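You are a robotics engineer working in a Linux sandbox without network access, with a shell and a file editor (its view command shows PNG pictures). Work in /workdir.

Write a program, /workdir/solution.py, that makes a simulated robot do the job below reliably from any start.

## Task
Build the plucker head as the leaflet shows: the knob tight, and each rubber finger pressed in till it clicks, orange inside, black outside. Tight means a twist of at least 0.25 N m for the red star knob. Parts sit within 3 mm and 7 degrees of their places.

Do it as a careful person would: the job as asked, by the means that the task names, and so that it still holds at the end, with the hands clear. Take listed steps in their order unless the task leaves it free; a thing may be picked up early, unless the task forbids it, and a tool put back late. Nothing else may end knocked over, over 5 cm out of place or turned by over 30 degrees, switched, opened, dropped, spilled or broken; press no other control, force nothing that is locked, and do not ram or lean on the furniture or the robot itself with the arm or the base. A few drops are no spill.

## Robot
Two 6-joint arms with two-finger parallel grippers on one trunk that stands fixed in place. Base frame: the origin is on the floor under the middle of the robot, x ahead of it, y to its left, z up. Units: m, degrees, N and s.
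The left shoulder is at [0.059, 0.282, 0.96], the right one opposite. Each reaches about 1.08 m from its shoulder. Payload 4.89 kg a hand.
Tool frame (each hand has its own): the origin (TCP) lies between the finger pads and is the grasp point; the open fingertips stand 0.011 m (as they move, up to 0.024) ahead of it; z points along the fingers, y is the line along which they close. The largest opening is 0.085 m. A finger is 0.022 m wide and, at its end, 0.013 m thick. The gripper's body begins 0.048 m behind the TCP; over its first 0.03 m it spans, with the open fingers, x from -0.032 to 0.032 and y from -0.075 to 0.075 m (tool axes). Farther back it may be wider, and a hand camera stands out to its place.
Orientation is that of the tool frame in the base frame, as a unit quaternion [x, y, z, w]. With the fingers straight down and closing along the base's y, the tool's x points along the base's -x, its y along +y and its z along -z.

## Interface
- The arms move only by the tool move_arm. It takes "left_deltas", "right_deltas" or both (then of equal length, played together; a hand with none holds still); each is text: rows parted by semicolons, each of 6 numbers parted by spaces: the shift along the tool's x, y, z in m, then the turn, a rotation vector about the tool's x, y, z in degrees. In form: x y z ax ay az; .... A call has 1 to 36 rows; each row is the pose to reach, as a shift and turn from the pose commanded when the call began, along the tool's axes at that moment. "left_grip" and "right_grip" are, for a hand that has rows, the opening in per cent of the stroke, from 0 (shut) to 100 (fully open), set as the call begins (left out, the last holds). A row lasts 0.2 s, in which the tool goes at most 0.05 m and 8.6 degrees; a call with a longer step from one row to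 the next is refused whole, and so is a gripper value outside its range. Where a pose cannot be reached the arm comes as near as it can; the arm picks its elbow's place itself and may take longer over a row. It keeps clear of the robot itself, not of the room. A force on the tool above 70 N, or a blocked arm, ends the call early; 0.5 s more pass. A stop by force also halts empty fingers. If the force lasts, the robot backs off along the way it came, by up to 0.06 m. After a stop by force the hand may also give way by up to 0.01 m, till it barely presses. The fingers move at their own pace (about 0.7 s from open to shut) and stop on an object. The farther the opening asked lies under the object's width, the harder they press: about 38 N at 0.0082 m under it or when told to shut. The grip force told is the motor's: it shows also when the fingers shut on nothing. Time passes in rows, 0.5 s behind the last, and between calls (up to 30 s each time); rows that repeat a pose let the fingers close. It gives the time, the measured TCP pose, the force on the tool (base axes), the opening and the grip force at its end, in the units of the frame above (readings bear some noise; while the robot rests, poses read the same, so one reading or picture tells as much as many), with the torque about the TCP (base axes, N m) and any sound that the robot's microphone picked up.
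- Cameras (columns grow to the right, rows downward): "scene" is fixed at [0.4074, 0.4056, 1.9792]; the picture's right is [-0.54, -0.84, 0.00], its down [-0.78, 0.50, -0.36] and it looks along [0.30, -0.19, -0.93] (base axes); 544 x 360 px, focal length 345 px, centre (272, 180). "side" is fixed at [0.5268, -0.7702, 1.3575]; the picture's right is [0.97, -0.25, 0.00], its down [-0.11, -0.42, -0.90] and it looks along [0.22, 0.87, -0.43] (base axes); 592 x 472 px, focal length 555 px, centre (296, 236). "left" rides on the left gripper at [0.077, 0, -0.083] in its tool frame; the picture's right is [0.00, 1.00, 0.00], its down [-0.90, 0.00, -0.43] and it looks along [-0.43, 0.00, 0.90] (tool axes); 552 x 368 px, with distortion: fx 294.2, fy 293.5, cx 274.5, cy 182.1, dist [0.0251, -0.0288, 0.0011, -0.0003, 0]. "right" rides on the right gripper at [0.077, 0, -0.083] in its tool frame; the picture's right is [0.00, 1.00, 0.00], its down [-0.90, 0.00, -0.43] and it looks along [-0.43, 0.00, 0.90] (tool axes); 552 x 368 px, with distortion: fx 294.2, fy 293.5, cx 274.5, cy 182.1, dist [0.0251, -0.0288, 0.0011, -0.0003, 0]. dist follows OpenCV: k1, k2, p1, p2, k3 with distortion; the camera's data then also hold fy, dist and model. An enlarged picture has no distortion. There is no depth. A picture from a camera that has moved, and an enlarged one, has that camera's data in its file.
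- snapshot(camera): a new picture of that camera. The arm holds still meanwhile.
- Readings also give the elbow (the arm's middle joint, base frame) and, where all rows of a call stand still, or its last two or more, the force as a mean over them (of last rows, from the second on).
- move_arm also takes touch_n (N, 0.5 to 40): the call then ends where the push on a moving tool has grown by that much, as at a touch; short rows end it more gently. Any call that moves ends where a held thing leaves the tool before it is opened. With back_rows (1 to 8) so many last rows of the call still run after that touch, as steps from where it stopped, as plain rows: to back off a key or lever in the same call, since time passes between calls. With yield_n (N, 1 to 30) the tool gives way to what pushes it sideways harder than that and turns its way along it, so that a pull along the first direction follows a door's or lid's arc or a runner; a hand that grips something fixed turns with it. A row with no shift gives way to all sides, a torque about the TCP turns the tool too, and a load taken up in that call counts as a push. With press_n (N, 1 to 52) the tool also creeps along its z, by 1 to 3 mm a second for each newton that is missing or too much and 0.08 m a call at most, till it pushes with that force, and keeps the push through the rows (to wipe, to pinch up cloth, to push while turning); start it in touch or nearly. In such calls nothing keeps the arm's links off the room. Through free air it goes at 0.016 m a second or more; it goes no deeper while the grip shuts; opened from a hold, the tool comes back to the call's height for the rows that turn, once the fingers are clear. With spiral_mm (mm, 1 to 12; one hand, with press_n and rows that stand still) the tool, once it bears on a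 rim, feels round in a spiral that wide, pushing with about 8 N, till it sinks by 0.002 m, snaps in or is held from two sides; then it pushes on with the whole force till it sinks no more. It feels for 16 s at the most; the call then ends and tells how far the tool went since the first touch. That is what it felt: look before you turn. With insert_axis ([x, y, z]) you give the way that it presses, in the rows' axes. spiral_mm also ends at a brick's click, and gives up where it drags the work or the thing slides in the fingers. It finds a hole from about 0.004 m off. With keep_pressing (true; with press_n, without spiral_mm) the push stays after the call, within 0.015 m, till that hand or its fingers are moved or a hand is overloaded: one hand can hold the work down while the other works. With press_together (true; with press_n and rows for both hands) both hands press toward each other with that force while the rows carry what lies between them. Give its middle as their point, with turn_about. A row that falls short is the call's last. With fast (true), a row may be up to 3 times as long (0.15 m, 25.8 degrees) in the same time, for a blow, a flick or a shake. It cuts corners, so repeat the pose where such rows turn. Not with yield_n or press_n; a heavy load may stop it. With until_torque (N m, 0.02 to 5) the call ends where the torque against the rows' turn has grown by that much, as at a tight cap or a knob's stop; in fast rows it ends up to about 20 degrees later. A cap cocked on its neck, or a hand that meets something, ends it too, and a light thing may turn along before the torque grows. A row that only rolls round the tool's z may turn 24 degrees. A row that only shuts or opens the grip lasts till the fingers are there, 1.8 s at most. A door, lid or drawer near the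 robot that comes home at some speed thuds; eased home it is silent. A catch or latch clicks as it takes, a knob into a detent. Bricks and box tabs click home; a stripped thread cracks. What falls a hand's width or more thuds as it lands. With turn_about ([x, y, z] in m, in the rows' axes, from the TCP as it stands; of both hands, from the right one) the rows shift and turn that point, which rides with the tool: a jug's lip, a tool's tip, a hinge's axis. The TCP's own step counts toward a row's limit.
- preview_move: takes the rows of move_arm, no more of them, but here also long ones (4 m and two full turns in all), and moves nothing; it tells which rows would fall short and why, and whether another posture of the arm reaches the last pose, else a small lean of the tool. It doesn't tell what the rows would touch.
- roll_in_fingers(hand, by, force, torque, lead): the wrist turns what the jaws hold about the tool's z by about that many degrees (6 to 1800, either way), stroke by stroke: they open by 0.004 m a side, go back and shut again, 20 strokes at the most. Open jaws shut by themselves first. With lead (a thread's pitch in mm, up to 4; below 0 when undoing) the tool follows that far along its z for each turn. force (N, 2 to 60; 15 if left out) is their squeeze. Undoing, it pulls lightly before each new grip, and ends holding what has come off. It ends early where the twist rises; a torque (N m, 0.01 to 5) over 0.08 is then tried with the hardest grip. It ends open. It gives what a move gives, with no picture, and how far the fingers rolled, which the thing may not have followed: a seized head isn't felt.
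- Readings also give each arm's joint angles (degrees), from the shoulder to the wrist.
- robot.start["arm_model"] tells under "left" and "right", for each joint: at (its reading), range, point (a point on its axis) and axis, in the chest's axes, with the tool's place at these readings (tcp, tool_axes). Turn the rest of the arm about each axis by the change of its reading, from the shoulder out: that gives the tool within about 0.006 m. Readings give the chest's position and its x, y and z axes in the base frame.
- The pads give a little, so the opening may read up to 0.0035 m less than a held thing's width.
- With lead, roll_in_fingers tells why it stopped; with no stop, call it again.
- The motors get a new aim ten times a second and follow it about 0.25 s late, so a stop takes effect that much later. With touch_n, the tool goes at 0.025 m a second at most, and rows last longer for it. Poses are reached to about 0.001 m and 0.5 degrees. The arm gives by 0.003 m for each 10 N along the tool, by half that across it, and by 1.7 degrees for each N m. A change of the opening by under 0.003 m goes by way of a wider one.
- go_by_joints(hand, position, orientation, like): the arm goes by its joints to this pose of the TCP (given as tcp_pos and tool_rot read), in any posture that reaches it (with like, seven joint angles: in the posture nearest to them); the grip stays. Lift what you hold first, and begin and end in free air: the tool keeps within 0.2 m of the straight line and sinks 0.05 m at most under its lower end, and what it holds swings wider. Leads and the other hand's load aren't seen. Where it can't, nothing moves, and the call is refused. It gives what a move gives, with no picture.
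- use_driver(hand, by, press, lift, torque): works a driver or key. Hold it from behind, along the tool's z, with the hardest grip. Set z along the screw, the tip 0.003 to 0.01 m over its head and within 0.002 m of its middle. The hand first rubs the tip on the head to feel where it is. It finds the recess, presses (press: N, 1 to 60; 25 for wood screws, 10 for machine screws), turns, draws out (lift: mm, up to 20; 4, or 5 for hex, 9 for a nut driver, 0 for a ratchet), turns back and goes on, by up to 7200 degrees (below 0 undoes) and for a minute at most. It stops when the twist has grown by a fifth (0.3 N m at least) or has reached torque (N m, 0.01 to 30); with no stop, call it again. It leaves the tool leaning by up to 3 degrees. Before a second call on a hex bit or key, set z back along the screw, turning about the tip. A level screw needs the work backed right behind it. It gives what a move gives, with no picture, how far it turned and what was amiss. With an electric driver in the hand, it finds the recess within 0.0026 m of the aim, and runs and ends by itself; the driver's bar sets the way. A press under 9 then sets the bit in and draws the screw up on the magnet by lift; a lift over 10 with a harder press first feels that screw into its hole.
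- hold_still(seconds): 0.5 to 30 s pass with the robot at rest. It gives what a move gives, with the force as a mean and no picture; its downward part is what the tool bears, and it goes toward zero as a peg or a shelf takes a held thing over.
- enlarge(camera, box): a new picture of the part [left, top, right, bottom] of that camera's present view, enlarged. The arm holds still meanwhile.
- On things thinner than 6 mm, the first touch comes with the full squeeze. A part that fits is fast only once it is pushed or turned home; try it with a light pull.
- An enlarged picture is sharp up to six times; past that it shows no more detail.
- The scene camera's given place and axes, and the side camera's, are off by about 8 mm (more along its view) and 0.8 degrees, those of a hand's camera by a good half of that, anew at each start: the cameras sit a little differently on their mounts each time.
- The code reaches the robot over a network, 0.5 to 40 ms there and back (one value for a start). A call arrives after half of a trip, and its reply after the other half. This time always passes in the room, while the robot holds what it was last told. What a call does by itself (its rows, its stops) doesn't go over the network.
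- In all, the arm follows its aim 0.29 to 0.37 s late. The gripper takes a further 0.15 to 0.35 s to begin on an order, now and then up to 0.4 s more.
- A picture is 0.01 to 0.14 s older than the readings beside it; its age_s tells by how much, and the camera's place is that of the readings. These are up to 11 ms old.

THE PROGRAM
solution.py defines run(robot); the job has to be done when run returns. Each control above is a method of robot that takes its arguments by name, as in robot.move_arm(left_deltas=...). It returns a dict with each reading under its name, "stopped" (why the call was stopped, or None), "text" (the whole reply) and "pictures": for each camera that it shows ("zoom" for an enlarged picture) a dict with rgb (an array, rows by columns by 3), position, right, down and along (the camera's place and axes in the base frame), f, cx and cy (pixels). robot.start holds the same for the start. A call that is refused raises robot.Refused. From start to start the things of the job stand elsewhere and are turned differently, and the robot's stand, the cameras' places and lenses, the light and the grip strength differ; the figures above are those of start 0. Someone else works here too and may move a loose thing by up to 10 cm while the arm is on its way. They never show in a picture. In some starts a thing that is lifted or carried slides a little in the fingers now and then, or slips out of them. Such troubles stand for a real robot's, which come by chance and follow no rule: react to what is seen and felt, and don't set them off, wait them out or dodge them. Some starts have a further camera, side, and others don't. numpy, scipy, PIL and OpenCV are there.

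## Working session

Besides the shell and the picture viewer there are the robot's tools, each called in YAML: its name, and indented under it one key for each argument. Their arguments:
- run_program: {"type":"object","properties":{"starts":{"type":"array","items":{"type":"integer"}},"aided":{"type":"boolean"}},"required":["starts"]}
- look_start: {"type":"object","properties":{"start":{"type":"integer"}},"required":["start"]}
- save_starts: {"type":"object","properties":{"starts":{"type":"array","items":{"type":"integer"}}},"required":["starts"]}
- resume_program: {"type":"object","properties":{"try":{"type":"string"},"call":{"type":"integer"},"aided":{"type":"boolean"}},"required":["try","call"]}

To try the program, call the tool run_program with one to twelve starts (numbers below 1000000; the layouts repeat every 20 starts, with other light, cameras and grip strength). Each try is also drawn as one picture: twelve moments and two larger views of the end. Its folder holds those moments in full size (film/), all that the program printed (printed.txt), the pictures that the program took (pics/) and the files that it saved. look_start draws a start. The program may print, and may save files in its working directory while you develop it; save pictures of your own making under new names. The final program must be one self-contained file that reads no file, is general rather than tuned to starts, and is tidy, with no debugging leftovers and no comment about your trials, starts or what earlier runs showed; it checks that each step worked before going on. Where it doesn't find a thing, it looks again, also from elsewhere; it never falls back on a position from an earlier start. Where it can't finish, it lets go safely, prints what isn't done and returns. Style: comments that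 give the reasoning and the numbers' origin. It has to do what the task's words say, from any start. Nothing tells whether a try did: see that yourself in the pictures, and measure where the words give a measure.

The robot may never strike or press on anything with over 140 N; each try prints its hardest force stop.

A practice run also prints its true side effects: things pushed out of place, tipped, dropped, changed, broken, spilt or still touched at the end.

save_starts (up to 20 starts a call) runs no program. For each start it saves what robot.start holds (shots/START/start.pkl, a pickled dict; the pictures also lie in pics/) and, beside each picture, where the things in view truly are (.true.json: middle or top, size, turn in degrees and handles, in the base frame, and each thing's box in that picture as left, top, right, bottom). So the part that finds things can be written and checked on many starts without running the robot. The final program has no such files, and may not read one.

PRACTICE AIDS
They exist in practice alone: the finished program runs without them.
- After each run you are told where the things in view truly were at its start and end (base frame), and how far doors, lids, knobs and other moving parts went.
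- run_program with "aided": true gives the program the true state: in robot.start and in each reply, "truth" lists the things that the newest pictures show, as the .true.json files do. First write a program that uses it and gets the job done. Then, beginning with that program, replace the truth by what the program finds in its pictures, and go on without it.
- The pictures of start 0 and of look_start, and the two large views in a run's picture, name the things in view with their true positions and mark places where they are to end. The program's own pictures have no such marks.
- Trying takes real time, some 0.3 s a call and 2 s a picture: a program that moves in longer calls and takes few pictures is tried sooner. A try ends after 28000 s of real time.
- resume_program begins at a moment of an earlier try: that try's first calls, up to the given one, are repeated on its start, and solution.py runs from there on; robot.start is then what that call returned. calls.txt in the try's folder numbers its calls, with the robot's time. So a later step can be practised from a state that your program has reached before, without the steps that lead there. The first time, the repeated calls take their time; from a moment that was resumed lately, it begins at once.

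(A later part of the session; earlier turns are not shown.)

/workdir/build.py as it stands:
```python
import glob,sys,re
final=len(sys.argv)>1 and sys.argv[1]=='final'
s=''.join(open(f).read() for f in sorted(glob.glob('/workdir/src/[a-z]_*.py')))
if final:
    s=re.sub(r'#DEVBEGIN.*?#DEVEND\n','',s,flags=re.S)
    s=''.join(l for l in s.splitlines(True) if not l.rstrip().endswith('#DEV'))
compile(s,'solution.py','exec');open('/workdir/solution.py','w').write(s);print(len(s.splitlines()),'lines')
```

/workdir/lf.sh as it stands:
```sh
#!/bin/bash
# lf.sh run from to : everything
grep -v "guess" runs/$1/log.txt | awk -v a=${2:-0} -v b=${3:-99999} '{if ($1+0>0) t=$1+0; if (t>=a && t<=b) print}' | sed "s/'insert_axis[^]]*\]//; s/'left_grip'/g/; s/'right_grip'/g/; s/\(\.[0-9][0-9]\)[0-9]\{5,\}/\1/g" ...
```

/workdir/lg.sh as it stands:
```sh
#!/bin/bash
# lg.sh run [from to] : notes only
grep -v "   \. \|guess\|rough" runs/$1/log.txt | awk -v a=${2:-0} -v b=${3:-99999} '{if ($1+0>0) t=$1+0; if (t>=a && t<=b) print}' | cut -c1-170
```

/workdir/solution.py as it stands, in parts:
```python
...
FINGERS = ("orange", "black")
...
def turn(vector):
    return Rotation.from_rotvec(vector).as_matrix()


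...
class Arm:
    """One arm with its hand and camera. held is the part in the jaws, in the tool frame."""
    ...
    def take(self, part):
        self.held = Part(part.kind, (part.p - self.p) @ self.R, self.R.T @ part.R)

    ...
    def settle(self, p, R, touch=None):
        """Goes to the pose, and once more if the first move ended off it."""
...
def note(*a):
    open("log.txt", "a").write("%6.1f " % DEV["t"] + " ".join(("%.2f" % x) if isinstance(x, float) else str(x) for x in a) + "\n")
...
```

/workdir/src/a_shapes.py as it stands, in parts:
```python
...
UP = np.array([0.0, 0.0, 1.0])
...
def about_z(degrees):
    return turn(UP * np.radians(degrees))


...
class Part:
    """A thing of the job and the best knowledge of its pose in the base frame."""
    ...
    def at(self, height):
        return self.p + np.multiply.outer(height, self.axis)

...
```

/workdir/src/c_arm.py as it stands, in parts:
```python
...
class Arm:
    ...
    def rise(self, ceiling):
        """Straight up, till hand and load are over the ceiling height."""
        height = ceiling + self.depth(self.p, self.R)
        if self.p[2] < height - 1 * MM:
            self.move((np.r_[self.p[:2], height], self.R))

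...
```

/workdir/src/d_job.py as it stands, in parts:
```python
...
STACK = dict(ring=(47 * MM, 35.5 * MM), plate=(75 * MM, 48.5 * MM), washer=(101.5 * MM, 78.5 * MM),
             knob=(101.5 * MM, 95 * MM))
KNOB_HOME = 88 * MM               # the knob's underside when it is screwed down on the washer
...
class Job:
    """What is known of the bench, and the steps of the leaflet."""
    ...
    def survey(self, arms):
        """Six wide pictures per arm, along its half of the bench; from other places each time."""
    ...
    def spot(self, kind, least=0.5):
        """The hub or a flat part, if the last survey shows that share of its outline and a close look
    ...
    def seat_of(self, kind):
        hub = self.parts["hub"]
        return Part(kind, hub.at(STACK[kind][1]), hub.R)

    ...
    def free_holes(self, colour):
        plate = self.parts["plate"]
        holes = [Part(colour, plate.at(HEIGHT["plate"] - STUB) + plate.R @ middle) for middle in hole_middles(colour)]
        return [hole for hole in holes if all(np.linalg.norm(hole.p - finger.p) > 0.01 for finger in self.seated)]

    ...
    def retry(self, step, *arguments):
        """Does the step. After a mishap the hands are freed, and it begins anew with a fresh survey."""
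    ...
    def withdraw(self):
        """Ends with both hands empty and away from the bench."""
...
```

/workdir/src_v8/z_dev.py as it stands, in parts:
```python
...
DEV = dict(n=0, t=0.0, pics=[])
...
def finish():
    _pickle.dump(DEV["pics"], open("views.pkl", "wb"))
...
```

```bash
cd /workdir && ./lg.sh 051_start321 380 620 | grep -v "in hand\|taken" | head -90; cat exp/base.py | head -30
```

```text
 394.5 [0.9 0.9 0.9 0.9]
 394.5 inspect knob [729.4  72.9 927.8] tilt 0.5 yaw 51.5 0.90
 399.5 [0.92]
 399.5 inspect plate [729.4  72.4 888.7] tilt 0.1 yaw -3.0 0.92
 415.4 calibrate right 0.95 plate [730.   72.1 888.8] tilt 0.1 yaw -3.0 [-3.56 -1.91  0.95] [ 0.25 -0.36  0.11]
 453.6 [0.92]
 453.6 inspect plate [729.6  72.6 888.7] tilt 0.1 yaw -3.0 0.92
 453.6 head moved [ 0.1   0.16 -0.04] [0.01 0.03 0.01]
 453.6 tray [792.5 375.    0. ] [290. 270.] 90.00
 453.6 rack rack [ 762.8 -220.6  839.8] tilt 0.2 yaw 0.0 0.76
 453.6 fingers 
      black [859.5 -17.6 839.6] tilt 0.3 yaw 0.0 0.93 
      orange [ 723.9 -385.6  840.3] tilt 0.4 yaw -0.0 0.92 
      black [709.7 -76.5 839.5] tilt 0.1 yaw -0.0 0.89 
      black [632.4 -79.6 839.1] tilt 0.1 yaw -0.0 0.88 
      black [ 637.8 -243.6  839.3] tilt 0.2 yaw 0.0 0.88 
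      black [ 642.9 -347.7  839.2] tilt 0.1 yaw 0.0 0.87 
      orange [772.7 -75.3 840.8] tilt 0.4 yaw -0.0 0.86 
      black [ 763.7 -310.7  846.9] tilt 0.8 yaw -0.0 0.84 
      black [ 785.7 -369.4  840.3] tilt 0.1 yaw 0.0 0.84 
      black [ 825.8 -191.   846. ] tilt 0.8 yaw 0.0 0.83 
      orange [ 763.9 -250.7  847.6] tilt 1.6 yaw -0.0 0.80 
      orange [ 836.1 -386.4  840.8] tilt 0.7 yaw -0.0 0.77
 453.6 pairs [(0, 1, 0.6, 0.6), (1, 3, 0.0, 0.0), (2, 2, 0.0, 0.0), (3, 0, 0.6, 0.6)]
 453.6 CHOICE orange [ 836.1 -386.4  840.8] tilt 0.7 yaw -0.0 -> orange [775.3  70.2 890.7] tilt 0.0 yaw 0.0 right 15.00 None
 491.5 last look right orange [ 835.3 -386.8  841.3] tilt 0.7 yaw -0.0 0.91 [-0.83 -0.28  0.49] cost 0.30
 498.3 lifted [-0.01  0.06 -0.4 ]
 499.8 delivery right orange [775.3  70.2 890.7] tilt 0.0 yaw 0.0 cost 0.00 spin 27
 528.1 fed orange [774.   70.8 898.8] tilt 0.3 yaw 28.2 [-1.32  0.59  8.08] False
 530.3 delivery right orange [775.3  70.2 890.7] tilt 0.0 yaw 0.0 cost 1.50 spin 29
 548.1 fed orange [778.5  71.3 891.4] tilt 1.2 yaw 47.0 [3.22 1.14 0.66] False
 550.2 delivery right orange [775.3  70.2 890.7] tilt 0.0 yaw 0.0 cost 2.10 spin 28
 561.4 fed orange [777.2  68.9 890. ] tilt 1.4 yaw 39.1 [ 1.87 -1.22 -0.72] False
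 563.5 MISHAP the orange finger does not click in
 564.4 delivery right orange [670. -67. 840.] tilt 0.0 yaw 0.0 cost 0.10 spin 24
 614.5 [0.92]
 614.5 inspect plate [729.6  72.6 888.6] tilt 0.1 yaw -3.0 0.92
 614.5 head moved [ 0.01  0.04 -0.11] [ 0.03 -0.01  0.02]
 614.5 tray [792.5 375.    0. ] [290. 270.] 90.00
 614.5 rack rack [ 762.7 -220.5  839.8] tilt 0.2 yaw 0.1 0.76
 614.5 fingers 
      orange [ 723.8 -385.4  840.7] tilt 0.5 yaw 0.0 0.96 
      orange [772.7 -75.4 840.9] tilt 0.5 yaw 0.0 0.93 
      black [709.7 -76.6 839.5] tilt 0.1 yaw 0.0 0.91 
      black [ 785.9 -369.3  839.7] tilt 0.2 yaw -0.0 0.91 
      black [ 637.9 -243.6  839.4] tilt 0.2 yaw 0.0 0.87 
      black [632.4 -79.3 839.3] tilt 0.2 yaw 0.0 0.87 
      orange [ 763.7 -250.8  847.6] tilt 1.5 yaw 0.0 0.87 
      black [ 642.8 -347.5  839.6] tilt 0.4 yaw 0.0 0.84 
      black [ 825.7 -190.7  846.8] tilt 0.8 yaw 0.0 0.83 
      black [859.2 -17.5 839.7] tilt 0.2 yaw 0.0 0.81 
      black [ 764.  -310.9  846.2] tilt 1.0 yaw -0.0 0.80
 614.5 pairs [(0, 2, 0.0, 0.0), (1, 1, 0.6, 0.6), (2, 3, 0.0, 0.0)]
 614.5 CHOICE orange [772.7 -75.4 840.9] tilt 0.5 yaw 0.0 -> orange [731.9 118.3 890.6] tilt 0.0 yaw 0.0 right 15.00 None
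import numpy as np
from scipy.spatial.transform import Rotation
np.set_printoptions(precision=2,suppress=True,linewidth=200)
class H:
    def __init__(s,robot,side='left'):
        s.r,s.side=robot,side;s.read(robot.start)
    def read(s,r,tag=''):
        s.rep=r;s.p=np.array(r[s.side+'_tcp_pos']);s.R=Rotation.from_quat(r[s.side+'_tool_rot']).as_matrix()
        s.F=np.array(r.get(s.side+'_mean force',r[s.side+'_wrist_force']))
        ex=[l for l in r['text'].split('\n') if l and not l.startswith(('left_','right_','time_s','chest ','pictures')) and 'joints allow' not in l]
        print(tag,np.round(s.p*1e3,1),'F',s.F,'T',r[s.side+'_torque'],'o',r[s.side+'_opening'],ex or '')
    def go(s,d=(0,0,0),rot=(0,0,0),n=2,tag='',still=2,**k):
        d=np.array(d)*1e-3@s.R;rot=np.array(rot,float)@s.R
        rows=[np.r_[d,rot]*min(1,(i+1)/n) for i in range(n+still)]
        s.read(s.r.move_arm(**{s.side+'_deltas':'; '.join(' '.join('%.5f'%v for v in r) for r in rows)},**k),tag)
    def to(s,p,R=None,tag='',**k):
        for _ in range(2):
            rot=np.zeros(3) if R is None else Rotation.from_matrix(R@s.R.T).as_rotvec(degrees=True)
            d=np.array(p,float)-s.p*1e3
            s.go(d,rot,n=int(max(np.linalg.norm(d)/30,np.linalg.norm(rot)/8))+1,tag=tag,still=1,**k)
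def down(yaw): return Rotation.from_euler('z',yaw,degrees=True).as_matrix()@np.diag([-1.,1,-1])

def hold_tray(r,n=50):
    z=np.array([.16,.62,-.77]);z/=np.linalg.norm(z);x=np.array([-.16,-.62,0.]);x-=z*(x@z);x/=np.linalg.norm(x);R=np.array([x,np.cross(z,x),z]).T
    R=R@Rotation.from_euler('z',-45,degrees=True).as_matrix()
    import io,contextlib
    with contextlib.redirect_stdout(io.StringIO()):
        r.to((680,185,1050),R,right_grip=0)
        r.to((780,270,1000),R)
        r.to((780,270,873),R)
```

```bash
cd /workdir && grep "inspect hub\|inspect ring\|inspect washer" runs/051_start321/log.txt | head; cat > exp/fingers_only.py <<'EOF'


# ---- practice only: begin with the stack mounted ----
def run(robot):
    job = Job(robot)
    DEV["job"] = job
    job.right.rise(1.0)
    job.survey([job.left])
    plate = job.parts["plate"] = job.spot("plate")
    R = max((plate.R @ about_z(a) for a in (0, 90, 180, 270)), key=lambda R: R[:, 0] @ about_z(HUB_YAW)[:, 0])
    hub = job.parts["hub"] = Part("hub", plate.p - STACK["plate"][1] * UP, R)
    for kind in ("ring", "washer"):
        job.parts[kind] = job.seat_of(kind)
    job.parts["knob"] = Part("knob", hub.at(KNOB_HOME))
    job.mounted = ["hub"] + list(STACK)
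    job.views = []
    try:
        for colour in COLOURS:
            while job.free_holes(colour):
                job.retry(job.fit_finger, colour)
        print("built")
    except Mishap as mishap:
        print(mishap)
    finally:
        finish()
    job.withdraw()
EOF
```

```text
  40.5 inspect hub [729.9  72.8 840.3] tilt 0.1 yaw -93.0 0.77
  46.1 inspect ring [687.  459.7 844.3] tilt 0.9 yaw -0.0 0.97
  50.9 inspect washer [629.1 367.7 839.7] tilt 1.5 yaw -0.1 0.84
 113.2 inspect ring [729.8  73.3 876.2] tilt 1.0 yaw -52.3 0.84
 176.0 inspect washer [730.1  72.  918.7] tilt 0.1 yaw -15.0 0.83
```

```bash
cd /workdir && python3 build.py && cat exp/fingers_only.py >> solution.py && printf 'HUB_YAW = -93\nCOLOURS = ["orange"]\n' >> solution.py
```

```text
1756 lines
```

resume_program:
  try: "051_start321"
  call: 229
  aided: true

```text
start 321: the program crashed; ended at 417 s after 0 calls; force stops 0; side effects: none; picture: runs/053_start321/film.png
truly, at the start (base frame, m): plucker hub middle [0.73, 0.073, 0.891], turned -93.0 degrees; blue seal ring middle [0.687, 0.46, 0.85], turned -90.0 degrees; white finger plate middle [0.832, 0.375, 0.859], turned -70.0 degrees; brass washer middle [0.628, 0.368, 0.844], turned -127.0 degrees; red star knob middle [0.653, 0.226, 0.853], turned -38.0 degrees; black rubber finger middle [0.858, -0.017, 0.888], turned 137.0 degrees; black rubber finger middle [0.637, -0.243, 0.888], turned -113.0 degrees; black rubber finger middle [0.642, -0.347, 0.888], turned -161.0 degrees; black rubber finger middle [0.785, -0.369, 0.888], turned -24.0 degrees; black rubber finger middle [0.762, -0.31, 0.894], turned -90.0 degrees; black rubber finger middle [0.632, -0.079, 0.888], turned 79.0 degrees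; black rubber finger middle [0.824, -0.19, 0.894], turned -90.0 degrees; black rubber finger middle [0.709, -0.076, 0.888], turned 6.0 degrees; orange rubber finger middle [0.835, -0.386, 0.888], turned -86.0 degrees; orange rubber finger middle [0.772, -0.075, 0.888], turned -137.0 degrees; orange rubber finger middle [0.762, -0.25, 0.894], turned -90.0 degrees
truly, at the end (base frame, m): plucker hub middle [0.73, 0.073, 0.891], turned -93.0 degrees; blue seal ring middle [0.73, 0.073, 0.882], turned -143.0 degrees; white finger plate middle [0.73, 0.073, 0.904], turned -94.0 degrees; brass washer middle [0.628, 0.368, 0.844], turned -127.0 degrees; red star knob middle [0.653, 0.226, 0.853], turned -38.0 degrees; black rubber finger middle [0.858, -0.017, 0.888], turned 137.0 degrees; black rubber finger middle [0.637, -0.243, 0.888], turned -113.0 degrees; black rubber finger middle [0.642, -0.347, 0.888], turned -161.0 degrees; black rubber finger middle [0.785, -0.369, 0.888], turned -24.0 degrees; black rubber finger middle [0.762, -0.31, 0.894], turned -90.0 degrees; black rubber finger middle [0.632, -0.079, 0.888], turned 79.0 degrees; black rubber finger middle [0.824, -0.19, 0.894], turned -90.0 degrees; black rubber finger middle [0.708, -0.076, 0.889], turned 5.0 degrees; orange rubber finger middle [0.718, -0.034, 0.851], turned -49.0 degrees; orange rubber finger middle [0.772, -0.075, 0.888], turned -137.0 degrees; orange rubber finger middle [0.762, -0.25, 0.894], turned -90.0 degrees
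Traceback (most recent call last):
  File "solution.py", line 1761, in run
    job = Job(robot)
  File "solution.py", line 935, in __init__
    self.left, self.right = self.arms = Arm(robot, "left"), Arm(robot, "right")
                                        ~~~^^^^^^^^^^^^^^^
  File "solution.py", line 594, in __init__
    self.camera = robot.start["pictures"][side]
                  ~~~~~~~~~~~~~~~~~~~~~~~^^^^^^
KeyError: 'left'
```

```bash
cd /workdir && cat > exp/askew.py <<'EOF'


# ---- practice only: press fingers in while they are tilted without the program knowing ----
_feel, _insert = Arm.feel_in, Job.insert
S = dict(angles=[6, -6, 8, -8, 5, -7, 7, -5, 10, -10, 6, -6], now=None)
def insert(self, arm, hole, pitch):
    S["now"] = S["angles"].pop(0) if S["angles"] else None
    _insert(self, arm, hole, pitch)
def feel_in(self, newtons, mm):
    if self.held.kind in FINGERS and S["now"]:
        load = self.load()
        spin = turn(self.R[:, 1] * np.radians(S["now"]))
        note("INJECT tilt", S["now"])
        S["now"] = None
        self.settle(load.p + spin @ (self.p - load.p), spin @ self.R)
        self.take(load)
    _feel(self, newtons, mm)
Arm.feel_in, Job.insert = feel_in, insert
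EOF
python3 build.py && cat exp/askew.py >> solution.py
```

```text
1756 lines
```

run_program:
  starts: [320,325]
  aided: true

```text
start 320: the program ran to its end; ended at 1746 s after 914 calls; force stops 0; side effects: none; picture: runs/054_start320/film.png
truly, at the start (base frame, m): plucker hub middle [0.814, 0.19, 0.891], turned 112.0 degrees; blue seal ring middle [0.727, 0.67, 0.846], turned -47.0 degrees; white finger plate middle [0.882, 0.475, 0.859], turned -70.0 degrees; brass washer middle [0.722, 0.556, 0.848], turned 77.0 degrees; red star knob middle [0.737, 0.393, 0.854], turned -90.0 degrees; black rubber finger middle [0.795, -0.284, 0.888], turned 65.0 degrees; black rubber finger middle [0.676, -0.164, 0.888], turned 71.0 degrees; black rubber finger middle [0.75, -0.21, 0.894], turned -90.0 degrees; black rubber finger middle [0.8, 0.037, 0.888], turned -143.0 degrees; black rubber finger middle [0.849, -0.345, 0.888], turned -151.0 degrees; black rubber finger middle [0.874, -0.03, 0.894], turned -90.0 degrees; black rubber finger middle [0.699, 0.05, 0.888], turned 68.0 degrees; black rubber finger middle [0.675, -0.048, 0.888], turned 144.0 degrees; orange rubber finger middle [0.876, 0.052, 0.888], turned -21.0 degrees; orange rubber finger middle [0.812, -0.03, 0.894], turned -90.0 degrees; orange rubber finger middle [0.751, -0.151, 0.894], turned -74.0 degrees
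truly, at the end (base frame, m): plucker hub middle [0.814, 0.19, 0.891], turned 112.0 degrees; blue seal ring middle [0.814, 0.19, 0.882], turned -83.0 degrees; white finger plate middle [0.814, 0.19, 0.903], turned -67.0 degrees; brass washer middle [0.814, 0.191, 0.923], turned 43.0 degrees; red star knob middle [0.814, 0.19, 0.938], turned -134.0 degrees; black rubber finger middle [0.759, 0.136, 0.939], turned 101.0 degrees; black rubber finger middle [0.891, 0.191, 0.939], turned 79.0 degrees; black rubber finger middle [0.868, 0.136, 0.94], turned -75.0 degrees; black rubber finger middle [0.868, 0.245, 0.939], turned -71.0 degrees; black rubber finger middle [0.814, 0.113, 0.939], turned -113.0 degrees; black rubber finger middle [0.737, 0.19, 0.939], turned -79.0 degrees; black rubber finger middle [0.759, 0.245, 0.939], turned 108.0 degrees; black rubber finger middle [0.813, 0.267, 0.939], turned -156.0 degrees; orange rubber finger middle [0.856, 0.208, 0.939], turned -10.0 degrees; orange rubber finger middle [0.796, 0.233, 0.939], turned -64.0 degrees; orange rubber finger middle [0.831, 0.148, 0.939], turned -67.0 degrees
the plate part left the left hand
the washer part left the left hand
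the orange finger slides in the jaws
the orange finger does not click in
the black finger does not click in
The plucker head is built.

start 325: the program ran to its end; ended at 1408 s after 713 calls; force stops 0; side effects: none; picture: runs/054_start325/film.png
truly, at the start (base frame, m): plucker hub middle [0.779, 0.113, 0.891], turned -174.0 degrees; blue seal ring middle [0.7, 0.63, 0.846], turned 146.0 degrees; white finger plate middle [0.882, 0.425, 0.859], turned -70.0 degrees; brass washer middle [0.681, 0.274, 0.844], turned 169.0 degrees; red star knob middle [0.907, 0.219, 0.85], turned -85.0 degrees; black rubber finger middle [0.676, -0.245, 0.888], turned 139.0 degrees; black rubber finger middle [0.96, -0.158, 0.855], turned 88.0 degrees; black rubber finger middle [0.674, -0.162, 0.888], turned -123.0 degrees; black rubber finger middle [0.812, -0.14, 0.894], turned -90.0 degrees; black rubber finger middle [0.795, -0.358, 0.888], turned 92.0 degrees; black rubber finger middle [0.826, 0.248, 0.888], turned -107.0 degrees; black rubber finger middle [0.905, 0.017, 0.888], turned -8.0 degrees; black rubber finger middle [0.809, -0.011, 0.888], turned 15.0 degrees; orange rubber finger middle [0.738, -0.382, 0.888], turned -99.0 degrees; orange rubber finger middle [0.904, 0.139, 0.888], turned 95.0 degrees; orange rubber finger middle [0.712, -0.332, 0.888], turned 119.0 degrees
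truly, at the end (base frame, m): plucker hub middle [0.779, 0.113, 0.891], turned -174.0 degrees; blue seal ring middle [0.779, 0.112, 0.882], turned 101.0 degrees; white finger plate middle [0.78, 0.112, 0.903], turned -84.0 degrees; brass washer middle [0.779, 0.112, 0.923], turned 139.0 degrees; red star knob middle [0.779, 0.113, 0.938], turned -171.0 degrees; black rubber finger middle [0.847, 0.149, 0.939], turned -127.0 degrees; black rubber finger middle [0.801, 0.186, 0.939], turned -141.0 degrees; black rubber finger middle [0.853, 0.091, 0.939], turned -122.0 degrees; black rubber finger middle [0.816, 0.045, 0.939], turned -90.0 degrees; black rubber finger middle [0.712, 0.075, 0.939], turned 130.0 degrees; black rubber finger middle [0.743, 0.18, 0.939], turned -145.0 degrees; black rubber finger middle [0.758, 0.038, 0.939], turned -5.0 degrees; black rubber finger middle [0.706, 0.134, 0.939], turned 34.0 degrees; orange rubber finger middle [0.734, 0.107, 0.939], turned -62.0 degrees; orange rubber finger middle [0.825, 0.117, 0.939], turned 94.0 degrees; orange rubber finger middle [0.785, 0.066, 0.94], turned 151.0 degrees
the black part is not where it was seen
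the black part is not where it was seen
the second hand has no room at the finger, which is laid down for a better hold
The plucker head is built.
```

```bash
cd /workdir && for r in 054_start320 054_start325; do echo == $r; ./lg.sh $r | grep "INJECT\|fed [ob]\|MISHAP\|CHOICE" | cut -c1-130; done
```

```text
== 054_start320
 111.3 MISHAP the plate part left the left hand
 197.5 MISHAP the washer part left the left hand
 537.9 CHOICE orange [ 732.4 -325.3  839.2] tilt 0.2 yaw -0.0 -> orange [770.9 172.4 890.1] tilt 0.0 yaw 0.0 right 22.50 None
 570.5 MISHAP the orange finger slides in the jaws
 609.3 CHOICE orange [ 728.2 -327.5  839.8] tilt 0.4 yaw 0.0 -> orange [770.6 172.4 890.9] tilt 0.0 yaw 0.0 right 22.50 None
 654.9 INJECT tilt 6
 668.1 fed orange [766.7 165.9 889.3] tilt 1.4 yaw 60.4 [-3.94 -6.46 -1.62] True
 670.6 CHOICE orange [875.3  50.9 839.6] tilt 0.5 yaw -0.0 -> orange [855.2 207.7 890.4] tilt 0.0 yaw 0.0 left 22.50 None
 700.8 INJECT tilt -6
 706.9 fed orange [858.3 206.9 891.8] tilt 1.8 yaw 9.3 [ 3.17 -0.78  1.32] False
 736.3 fed orange [858.7 207.1 889.4] tilt 1.7 yaw 2.1 [ 3.53 -0.54 -1.04] True
 738.8 CHOICE orange [ 751.1 -151.6  845.4] tilt 0.5 yaw -0.0 -> orange [830.5 147.8 890.5] tilt 0.0 yaw 0.0 left 22.50 None
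 764.2 INJECT tilt 8
 769.3 fed orange [832.1 145.9 892.3] tilt 0.7 yaw 22.6 [ 1.55 -1.85  1.78] False
 797.2 fed orange [827.5 149.2 891.5] tilt 0.9 yaw -13.8 [-2.99  1.47  0.98] True
 799.7 CHOICE orange [812.3 -30.9 845.8] tilt 0.6 yaw 0.0 -> orange [795.2 232.3 890.8] tilt 0.0 yaw 0.0 left 15.00 None
 823.7 INJECT tilt -8
 844.1 fed orange [795.9 231.7 889. ] tilt 0.8 yaw 20.9 [ 0.64 -0.57 -1.81] False
 875.2 fed orange [795.1 236.1 893.5] tilt 0.8 yaw 22.0 [-0.1   3.78  2.75] False
 906.7 fed orange [797.  237.6 893.8] tilt 0.6 yaw 21.2 [1.75 5.34 3.04] False
 908.8 MISHAP the orange finger does not click in
 968.5 CHOICE orange [809.3 368.9 843.2] tilt 0.2 yaw 0.0 -> orange [795.6 232.2 890.3] tilt 0.0 yaw 0.0 left 0.00 None
1011.2 INJECT tilt 5
1019.1 fed orange [789.6 233.4 894.3] tilt 0.3 yaw -15.3 [-5.98  1.12  4.01] True
1021.4 CHOICE black [ 848.1 -345.6  838.5] tilt 0.4 yaw 0.0 -> black [813.4 113.3 890.2] tilt 0.0 yaw 0.0 right 30.00 None
1054.6 INJECT tilt -7
1074.3 fed black [814.8 114.2 890. ] tilt 0.3 yaw 45.9 [ 1.37  0.89 -0.2 ] False
1090.7 fed black [818.8 114.8 889.7] tilt 2.4 yaw 35.2 [ 5.42  1.5  -0.54] False
1118.7 fed black [815.4 113.9 889.2] tilt 1.6 yaw 7.4 [ 1.93  0.59 -1.04] True
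1121.2 CHOICE black [699.   49.5 837.7] tilt 0.4 yaw -0.0 -> black [867.3 244.3 890.3] tilt 0.0 yaw 0.0 left 7.50 None
1157.4 INJECT tilt 7
1177.8 fed black [868.9 243.9 888.8] tilt 0.5 yaw 51.3 [ 1.62 -0.39 -1.48] False
1200.4 fed black [866.1 243.6 898.5] tilt 0.8 yaw 117.8 [-1.24 -0.73  8.15] False
1232.3 fed black [865.6 247.7 906.9] tilt 1.0 yaw 50.3 [-1.76  3.41 16.54] False
1234.4 MISHAP the black finger does not click in
1330.2 CHOICE black [799.9  36.3 838.5] tilt 0.2 yaw 0.0 -> black [867.6 244.2 890.2] tilt 0.0 yaw 0.0 left 7.50 None
1373.6 INJECT tilt -5
1381.6 fed black [869.2 247.1 890.6] tilt 1.2 yaw 75.2 [1.59 2.86 0.44] False
1409.7 fed black [868.1 245.7 889.8] tilt 0.9 yaw -0.3 [ 0.48  1.41 -0.32] True
1412.5 CHOICE black [ 750.1 -210.8  845.1] tilt 0.1 yaw -0.0 -> black [867.8 135.8 890.1] tilt 0.0 yaw 0.0 left 30.00 None
1440.0 INJECT tilt 10
1444.7 fed black [868.3 135.3 891.3] tilt 1.3 yaw 23.1 [ 0.47 -0.49  1.15] False
1449.1 CHOICE black [874.3 -30.8 845.1] tilt 0.5 yaw 0.0 -> black [736.8 189.7 889.9] tilt 0.0 yaw 0.0 left 30.00 None
1475.2 INJECT tilt -10
1494.5 fed black [736.7 190.2 891.8] tilt 0.3 yaw 16.2 [-0.09  0.4   1.83] False
1511.8 fed black [739.7 188.6 889.6] tilt 1.7 yaw 19.2 [ 2.95 -1.14 -0.35] False
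1538.9 fed black [737.8 189.8 889.6] tilt 0.5 yaw -0.4 [ 1.03  0.1  -0.29] True
1541.4 CHOICE black [ 794.6 -285.1  838.4] tilt 0.4 yaw 0.0 -> black [759.4 135.6 890. ] tilt 0.0 yaw 0.0 right 22.50 None
1575.4 INJECT tilt 6
1580.6 fed black [759.2 135.4 890.7] tilt 0.9 yaw 46.7 [-0.13 -0.11  0.74] False
1606.9 fed black [759.7 135.3 889.6] tilt 0.8 yaw 2.2 [ 0.36 -0.31 -0.38] True
1609.4 CHOICE black [ 675.8 -164.3  838.5] tilt 0.1 yaw -0.0 -> black [890.2 190.1 890.2] tilt 0.0 yaw 0.0 left 15.00 None
1642.5 INJECT tilt -6
1647.6 fed black [892.5 188.4 891.8] tilt 1.4 yaw 15.1 [ 2.29 -1.7   1.65] False
1678.3 fed black [891.7 189.5 889.4] tilt 0.8 yaw -0.0 [ 1.52 -0.58 -0.74] True
1680.8 CHOICE black [675.1 -48.4 838.3] tilt 0.2 yaw 0.0 -> black [813.3 266.6 890.1] tilt 0.0 yaw 0.0 left 0.00 None
1709.1 fed black [813.2 267.4 889.4] tilt 0.2 yaw 60.2 [-0.14  0.8  -0.68] True
1711.4 CHOICE black [835.9 370.  842.7] tilt 0.3 yaw -0.0 -> black [759.1 244.  890. ] tilt 0.0 yaw 0.0 left 0.00 None
1737.9 fed black [758.5 243.9 890.1] tilt 0.5 yaw 0.0 [-0.68 -0.08  0.11] True
== 054_start325
 471.9 CHOICE orange [903.3 138.7 840.7] tilt 0.1 yaw 0.0 -> orange [825.  116.6 890.8] tilt 0.0 yaw 0.0 left 15.00 None
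 497.4 INJECT tilt 6
 507.9 fed orange [817.9 117.9 889.8] tilt 0.4 yaw 0.1 [-7.09  1.27 -1.01] True
 510.2 CHOICE orange [ 750.6 -141.   848.1] tilt 1.5 yaw 0.0 -> orange [774.6 157.2 890.5] tilt 0.0 yaw 0.0 left 22.50 None
 534.4 INJECT tilt -6
 538.5 fed orange [779.  156.7 891.5] tilt 2.4 yaw 23.1 [ 4.44 -0.54  0.94] False
 564.5 fed orange [776.3 157.6 889.6] tilt 0.6 yaw 0.5 [ 1.71  0.34 -0.9 ] True
 567.0 CHOICE orange [ 711.8 -332.7  840.2] tilt 0.1 yaw -0.0 -> orange [784.4  66.2 890.8] tilt 0.0 yaw 0.0 right 15.00 None
 593.7 INJECT tilt 8
 599.0 fed orange [784.   65.1 892.6] tilt 0.3 yaw 37.9 [-0.32 -1.04  1.73] False
 603.7 CHOICE orange [ 737.7 -382.6  840.4] tilt 0.4 yaw 0.0 -> orange [733.9 106.8 890.6] tilt 0.0 yaw 0.0 right 15.00 None
 628.4 INJECT tilt -8
 632.9 fed orange [736.4 107.5 893.4] tilt 1.6 yaw 37.9 [2.51 0.74 2.79] False
 659.2 fed orange [734.6 107.  890. ] tilt 0.4 yaw -0.0 [ 0.63  0.23 -0.63] True
 661.5 CHOICE black [905.8  16.6 838.4] tilt 0.2 yaw -0.0 -> black [757.9  38.1 890.9] tilt 0.0 yaw 0.0 right 37.50 None
 686.2 INJECT tilt 5
 691.2 fed black [758.2  37.3 891.5] tilt 1.0 yaw 7.5 [ 0.34 -0.79  0.63] False
 717.5 fed black [759.   38.2 889.8] tilt 1.2 yaw 0.0 [ 1.17  0.06 -1.05] True
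 720.0 CHOICE black [ 676.  -245.7  838.7] tilt 0.1 yaw -0.0 -> black [846.8 148.5 890.7] tilt 0.0 yaw 0.0 left 22.50 None
 754.5 INJECT tilt -7
 768.4 fed black [853.4 156.7 890.4] tilt 1.1 yaw 94.0 [ 6.67  8.24 -0.32] True
 770.8 CHOICE black [808.2 -11.3 839. ] tilt 0.5 yaw 0.0 -> black [705.9 133.3 890.5] tilt 0.0 yaw 0.0 right 22.50 None
 801.0 INJECT tilt 7
 820.5 fed black [707.  136.  890.7] tilt 0.5 yaw -80.5 [1.14 2.68 0.19] False
 838.2 fed black [705.7 129.3 893.8] tilt 0.5 yaw 24.1 [-0.15 -4.03  3.32] True
 842.2 CHOICE black [ 812.4 -140.9  846.9] tilt 0.7 yaw 0.0 -> black [816.2  44.4 891. ] tilt 0.0 yaw 0.0 left 30.00 None
 875.2 INJECT tilt -5
 883.2 fed black [822.5  40.9 890. ] tilt 1.6 yaw -0.4 [ 6.27 -3.47 -0.97] True
 885.7 CHOICE black [ 911.6 -159.   861.6] tilt 98.1 yaw 0.0 -> black [801.1 185.3 890.5] tilt 0.0 yaw 0.0 left 0.00 None
 935.4 INJECT tilt 10
 955.1 fed black [799.  186.7 891.6] tilt 0.8 yaw 89.4 [-2.04  1.45  1.06] False
 982.3 fed black [801.6 190.7 892.4] tilt 1.1 yaw 132.0 [0.57 5.4  1.89] False
 989.4 MISHAP the black part is not where it was seen
1047.1 CHOICE black [800.8 184.5 897.4] tilt 16.0 yaw 1.1 -> black [742.6 179.3 890.3] tilt 0.0 yaw 0.0 left 0.00 None
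1063.6 MISHAP the black part is not where it was seen
1116.5 CHOICE black [800.8 184.5 897.5] tilt 15.9 yaw 0.9 -> black [800.9 185.5 890.4] tilt 0.0 yaw 0.0 left 0.00 None
1144.1 MISHAP the second hand has no room at the finger, which is laid down for a better hold
1217.0 CHOICE black [ 808.3 -110.5  873.1] tilt 94.3 yaw 0.5 -> black [801.  185.5 890.4] tilt 0.0 yaw 0.0 left 0.00 None
1265.8 INJECT tilt -10
1273.7 fed black [803.6 187.1 892.6] tilt 0.1 yaw 45.5 [2.6  1.63 2.24] False
1297.5 fed black [801.7 185.6 889.8] tilt 0.5 yaw -0.3 [ 0.73  0.13 -0.58] True
1299.8 CHOICE black [ 674.3 -162.3  839.3] tilt 0.4 yaw -0.0 -> black [853.   90.3 890.7] tilt 0.0 yaw 0.0 left 15.00 None
1325.1 INJECT tilt 6
1333.0 fed black [847.6  94.8 889.6] tilt 0.3 yaw 0.3 [-5.4   4.57 -1.08] True
1335.3 CHOICE black [826.8 247.8 839.4] tilt 0.4 yaw -0.0 -> black [742.6 179.2 890.3] tilt 0.0 yaw 0.0 left 0.00 None
1357.8 INJECT tilt -6
1365.5 fed black [749.8 178.9 890.7] tilt 0.5 yaw -37.8 [ 7.18 -0.26  0.44] True
1367.8 CHOICE black [ 794.8 -358.3  839.8] tilt 0.2 yaw -0.0 -> black [712.1  75.1 890.4] tilt 0.0 yaw 0.0 right 7.50 None
1397.7 fed black [711.2  74.6 890.6] tilt 0.3 yaw 37.6 [-0.88 -0.5   0.13] True
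```

View /workdir/runs/054_start320/film.png

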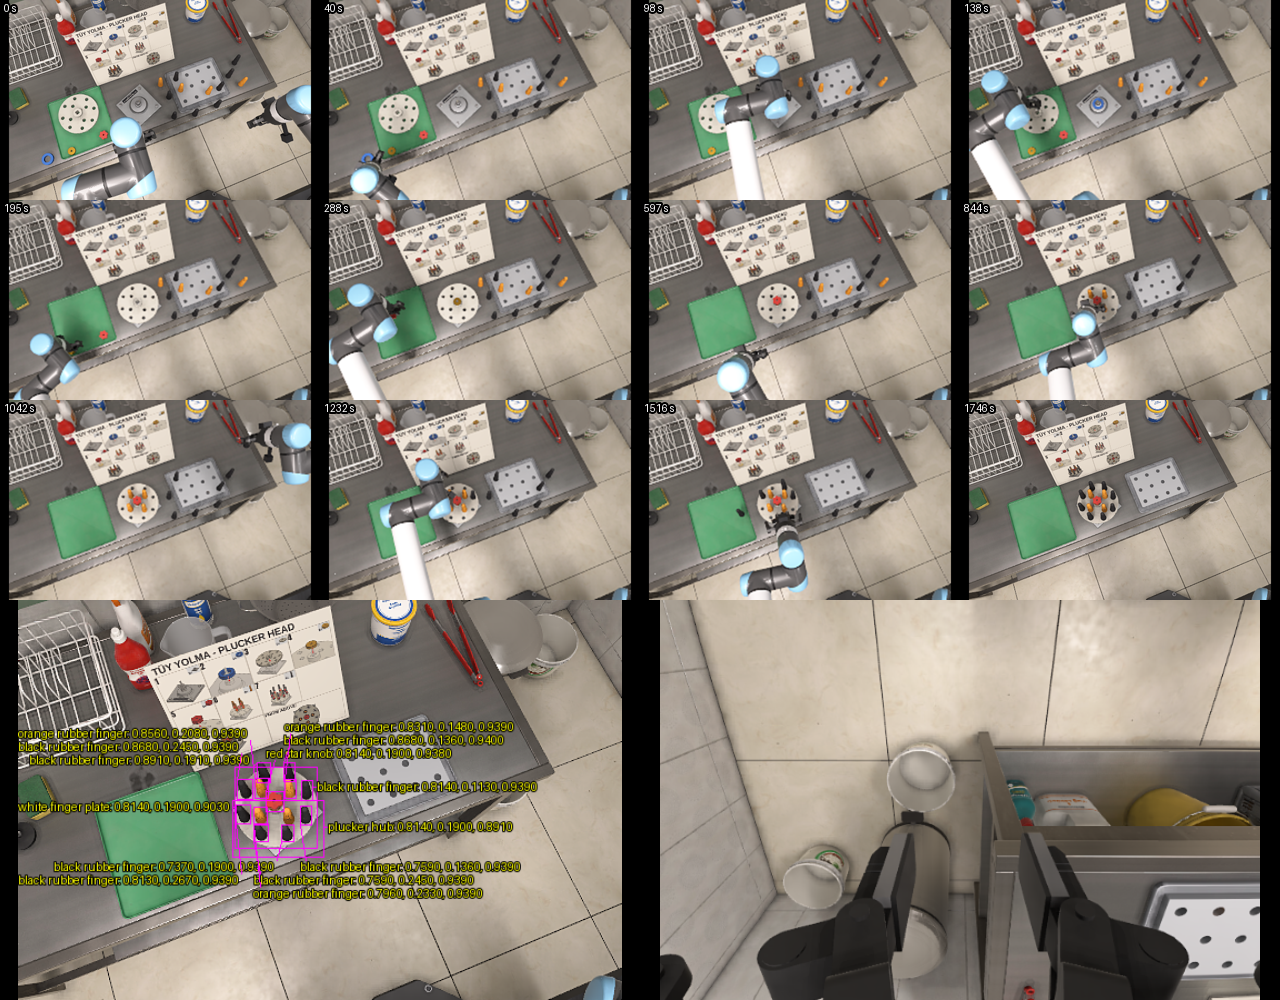

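```bash
cd /workdir && ./lf.sh 054_start320 1439 1452 330; ./lf.sh 054_start325 593 606 330; echo; for f in runs/*/log.txt; do awk -v f=$f '/fed (orange|black).*False/{line=$0; w=1; next} w && /CHOICE|delivery|MISHAP|last look/{ if ($0 ~ /CHOICE/) print f, line; w=0}' $f; done | cut -c1-170
```

```text
1440.0    . l n=2 {'touch_n': 8} p=[ 862.4  137.4 1000.5] F=[ 0.  -0.1  0.5] T=[-0.02, -0.01, 0.03] o=18.0  
1440.0 INJECT tilt 10
1441.2    . l n=3  p=[ 877.8  133.8 1000.6] F=[ 0.5  0.  -1.5] T=[-0.02, 0.01, 0.01] o=18.0  
1444.7    . l n=3 {'press_n': 20, 'spiral_mm': 3, } p=[877.1 133.4 984. ] F=[ 0.5 -0.2  5.6] T=[-0.01, 0.02, 0.03] o=18.0 stopped in row 3 (left hand): it sank and bears again, or is held from two sides; the commanded pose is now the measured one ['the left tool went since the first touch: [-0.0012, -0.0001, -0.0068]', 'stopped 
1444.7 fed black [868.3 135.3 891.3] tilt 1.3 yaw 23.1 [ 0.47 -0.49  1.15] False
1445.7    . l n=2  p=[877.3 133.5 984.5] F=[-1.3 -0.3 -7.3] T=[-0.04, 0.02, -0.02] o=18.0  
1446.8    . l n=0 pull p=[877.5 133.5 988.7] F=[-2.1  0.  -4.1] T=[-0.02, 0.01, -0.03] o=18.0  
1448.0    . l n=1 {g: 35.29} p=[877.5 133.5 987.4] F=[-0.1 -0.2 -0.1] T=[0.01, 0.0, -0.03] o=30.0  
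1449.1    . l n=2  p=[ 878.2  132.5 1025.8] F=[-0.1 -0.2  0. ] T=[-0.01, 0.0, 0.0] o=30.0  
1449.1 pairs [(0, 3, 1.3, 1.3), (1, 0, 0.3, 0.3), (2, 4, 0.6, 0.6), (3, 1, 0.0, 0.0), (4, 2, 2.3, 2.3)]
1449.1 CHOICE black [874.3 -30.8 845.1] tilt 0.5 yaw 0.0 -> black [736.8 189.7 889.9] tilt 0.0 yaw 0.0 left 30.00 None
 593.7    . r n=12 {'touch_n': 8} p=[ 782.9   65.5 1000.9] F=[ 0.7 -0.4  0.1] T=[-0.02, -0.01, 0.0] o=17.8  
 593.7 INJECT tilt 8
 594.8    . r n=2  p=[793.9  72.3 999.3] F=[ 0.1  0.6 -0.1] T=[0.01, -0.01, 0.03] o=17.8  
 595.8    . r n=2  p=[ 794.    72.2 1000.7] F=[-0.2  0.5 -0.3] T=[0.04, 0.01, -0.01] o=17.8  
 599.0    . r n=3 {'press_n': 20, 'spiral_mm': 3, } p=[794.1  71.2 984.1] F=[-0.2 -0.4  5.8] T=[0.0, 0.01, 0.01] o=17.8 stopped in row 3 (right hand): it sank and bears again, or is held from two sides; the commanded pose is now the measured one ['the right tool went since the first touch: [-0.0001, -0.0007, -0.0092]', 'stopped 
 599.0 fed orange [784.   65.1 892.6] tilt 0.3 yaw 37.9 [-0.32 -1.04  1.73] False
 600.0    . r n=2  p=[794.4  71.4 984.6] F=[-2.2 -2.4 -6.6] T=[-0.08, 0.03, 0.0] o=17.8  
 601.0    . r n=0 pull p=[794.5  71.3 985.2] F=[-2.3 -1.5 -5.5] T=[-0.04, 0.02, 0.02] o=17.8  
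 602.6    . r n=1 {g: 35.05} p=[794.5  71.3 985.5] F=[0.1 0.1 0. ] T=[-0.01, 0.03, -0.01] o=30.1  
 603.7    . r n=2  p=[ 795.3   70.7 1028.6] F=[-0.4  0.  -0.1] T=[-0.02, 0.05, 0.02] o=30.1  
 603.7 pairs [(0, 0, 0.6, 0.6)]
 603.7 CHOICE orange [ 737.7 -382.6  840.4] tilt 0.4 yaw 0.0 -> orange [733.9 106.8 890.6] tilt 0.0 yaw 0.0 right 15.00 None

runs/054_start320/log.txt 1444.7 fed black [868.3 135.3 891.3] tilt 1.3 yaw 23.1 [ 0.47 -0.49  1.15] False
runs/054_start325/log.txt  599.0 fed orange [784.   65.1 892.6] tilt 0.3 yaw 37.9 [-0.32 -1.04  1.73] False
```

```bash
cd /workdir && echo "insertions with click:" $(cat runs/*/log.txt | grep -c "fed \(orange\|black\).*True") " without:" $(cat runs/*/log.txt | grep -c "fed \(orange\|black\).*False") && cat runs/*/log.txt | grep -o "heard[^']*" | sed 's/[0-9.]\+/N/g' | sort | uniq -c | sort -rn | head -20; echo; echo "snaps outside the spiral call:"; grep -H "heard[^']*\(snap\|click\)" runs/*/log.txt | grep -v "spiral_mm" | cut -c1-260 | head
```

```text
insertions with click: 678  without: 55
    782 heard: snap
      7 heard: thud
      4 heard: thud, thud
      1 heard: thud, thud, thud

snaps outside the spiral call:
runs/010_start1/log.txt:spiral 143.0 [0.7276 0.0252 0.9794] [ 0.7 -0.2  0.3] F [-0.8, -0.2, 1.7] T [-0.02, 0.06, 0.06] o 0.0183 34.8 ['the left tool went since the first touch: [0.0007, -0.0009, -0.0018]', 'heard: snap', 'stopped in row 3 (left hand): it sank 
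runs/011_start1/log.txt:spiral 69.3 [0.7765 0.0693 0.9732] [ -0.6 -30.6 -24.3] F [0.5, 0.9, 1.4] T [-0.02, -0.02, -0.01] o 0.0189 34.3 ['the left tool went since the first touch: [0.0015, 0.0, -0.0099]', 'heard: snap', 'stopped in row 3 (left hand): it sank an
runs/011_start1/log.txt:spiral 95.3 [0.8007 0.0329 0.9705] [  2.4 -28.5 -26.5] F [-0.2, 1.1, 3.3] T [0.17, 0.06, 0.05] o 0.0186 34.9 ['the left tool went since the first touch: [0.0018, -0.0034, -0.0104]', 'heard: snap', 'stopped in row 3 (left hand): it sank 
runs/011_start1/log.txt:spiral 116.4 [0.6941 0.0011 0.9728] [  1.2  -0.3 -25.4] F [0.4, 0.8, 0.6] T [-0.01, 0.09, 0.02] o 0.0191 35.0 ['the left tool went since the first touch: [-0.0004, -0.0015, -0.001]', 'heard: snap', 'stopped in row 3 (left hand): it sank
runs/011_start1/log.txt:spiral 139.8 [0.6571 0.1077 0.9717] [ -0.3 -40.4 -24.5] F [-0.5, 0.6, 2.1] T [0.02, 0.04, 0.01] o 0.0185 34.7 ['the left tool went since the first touch: [-0.002, 0.002, -0.0108]', 'heard: snap', 'stopped in row 3 (left hand): it sank a
```

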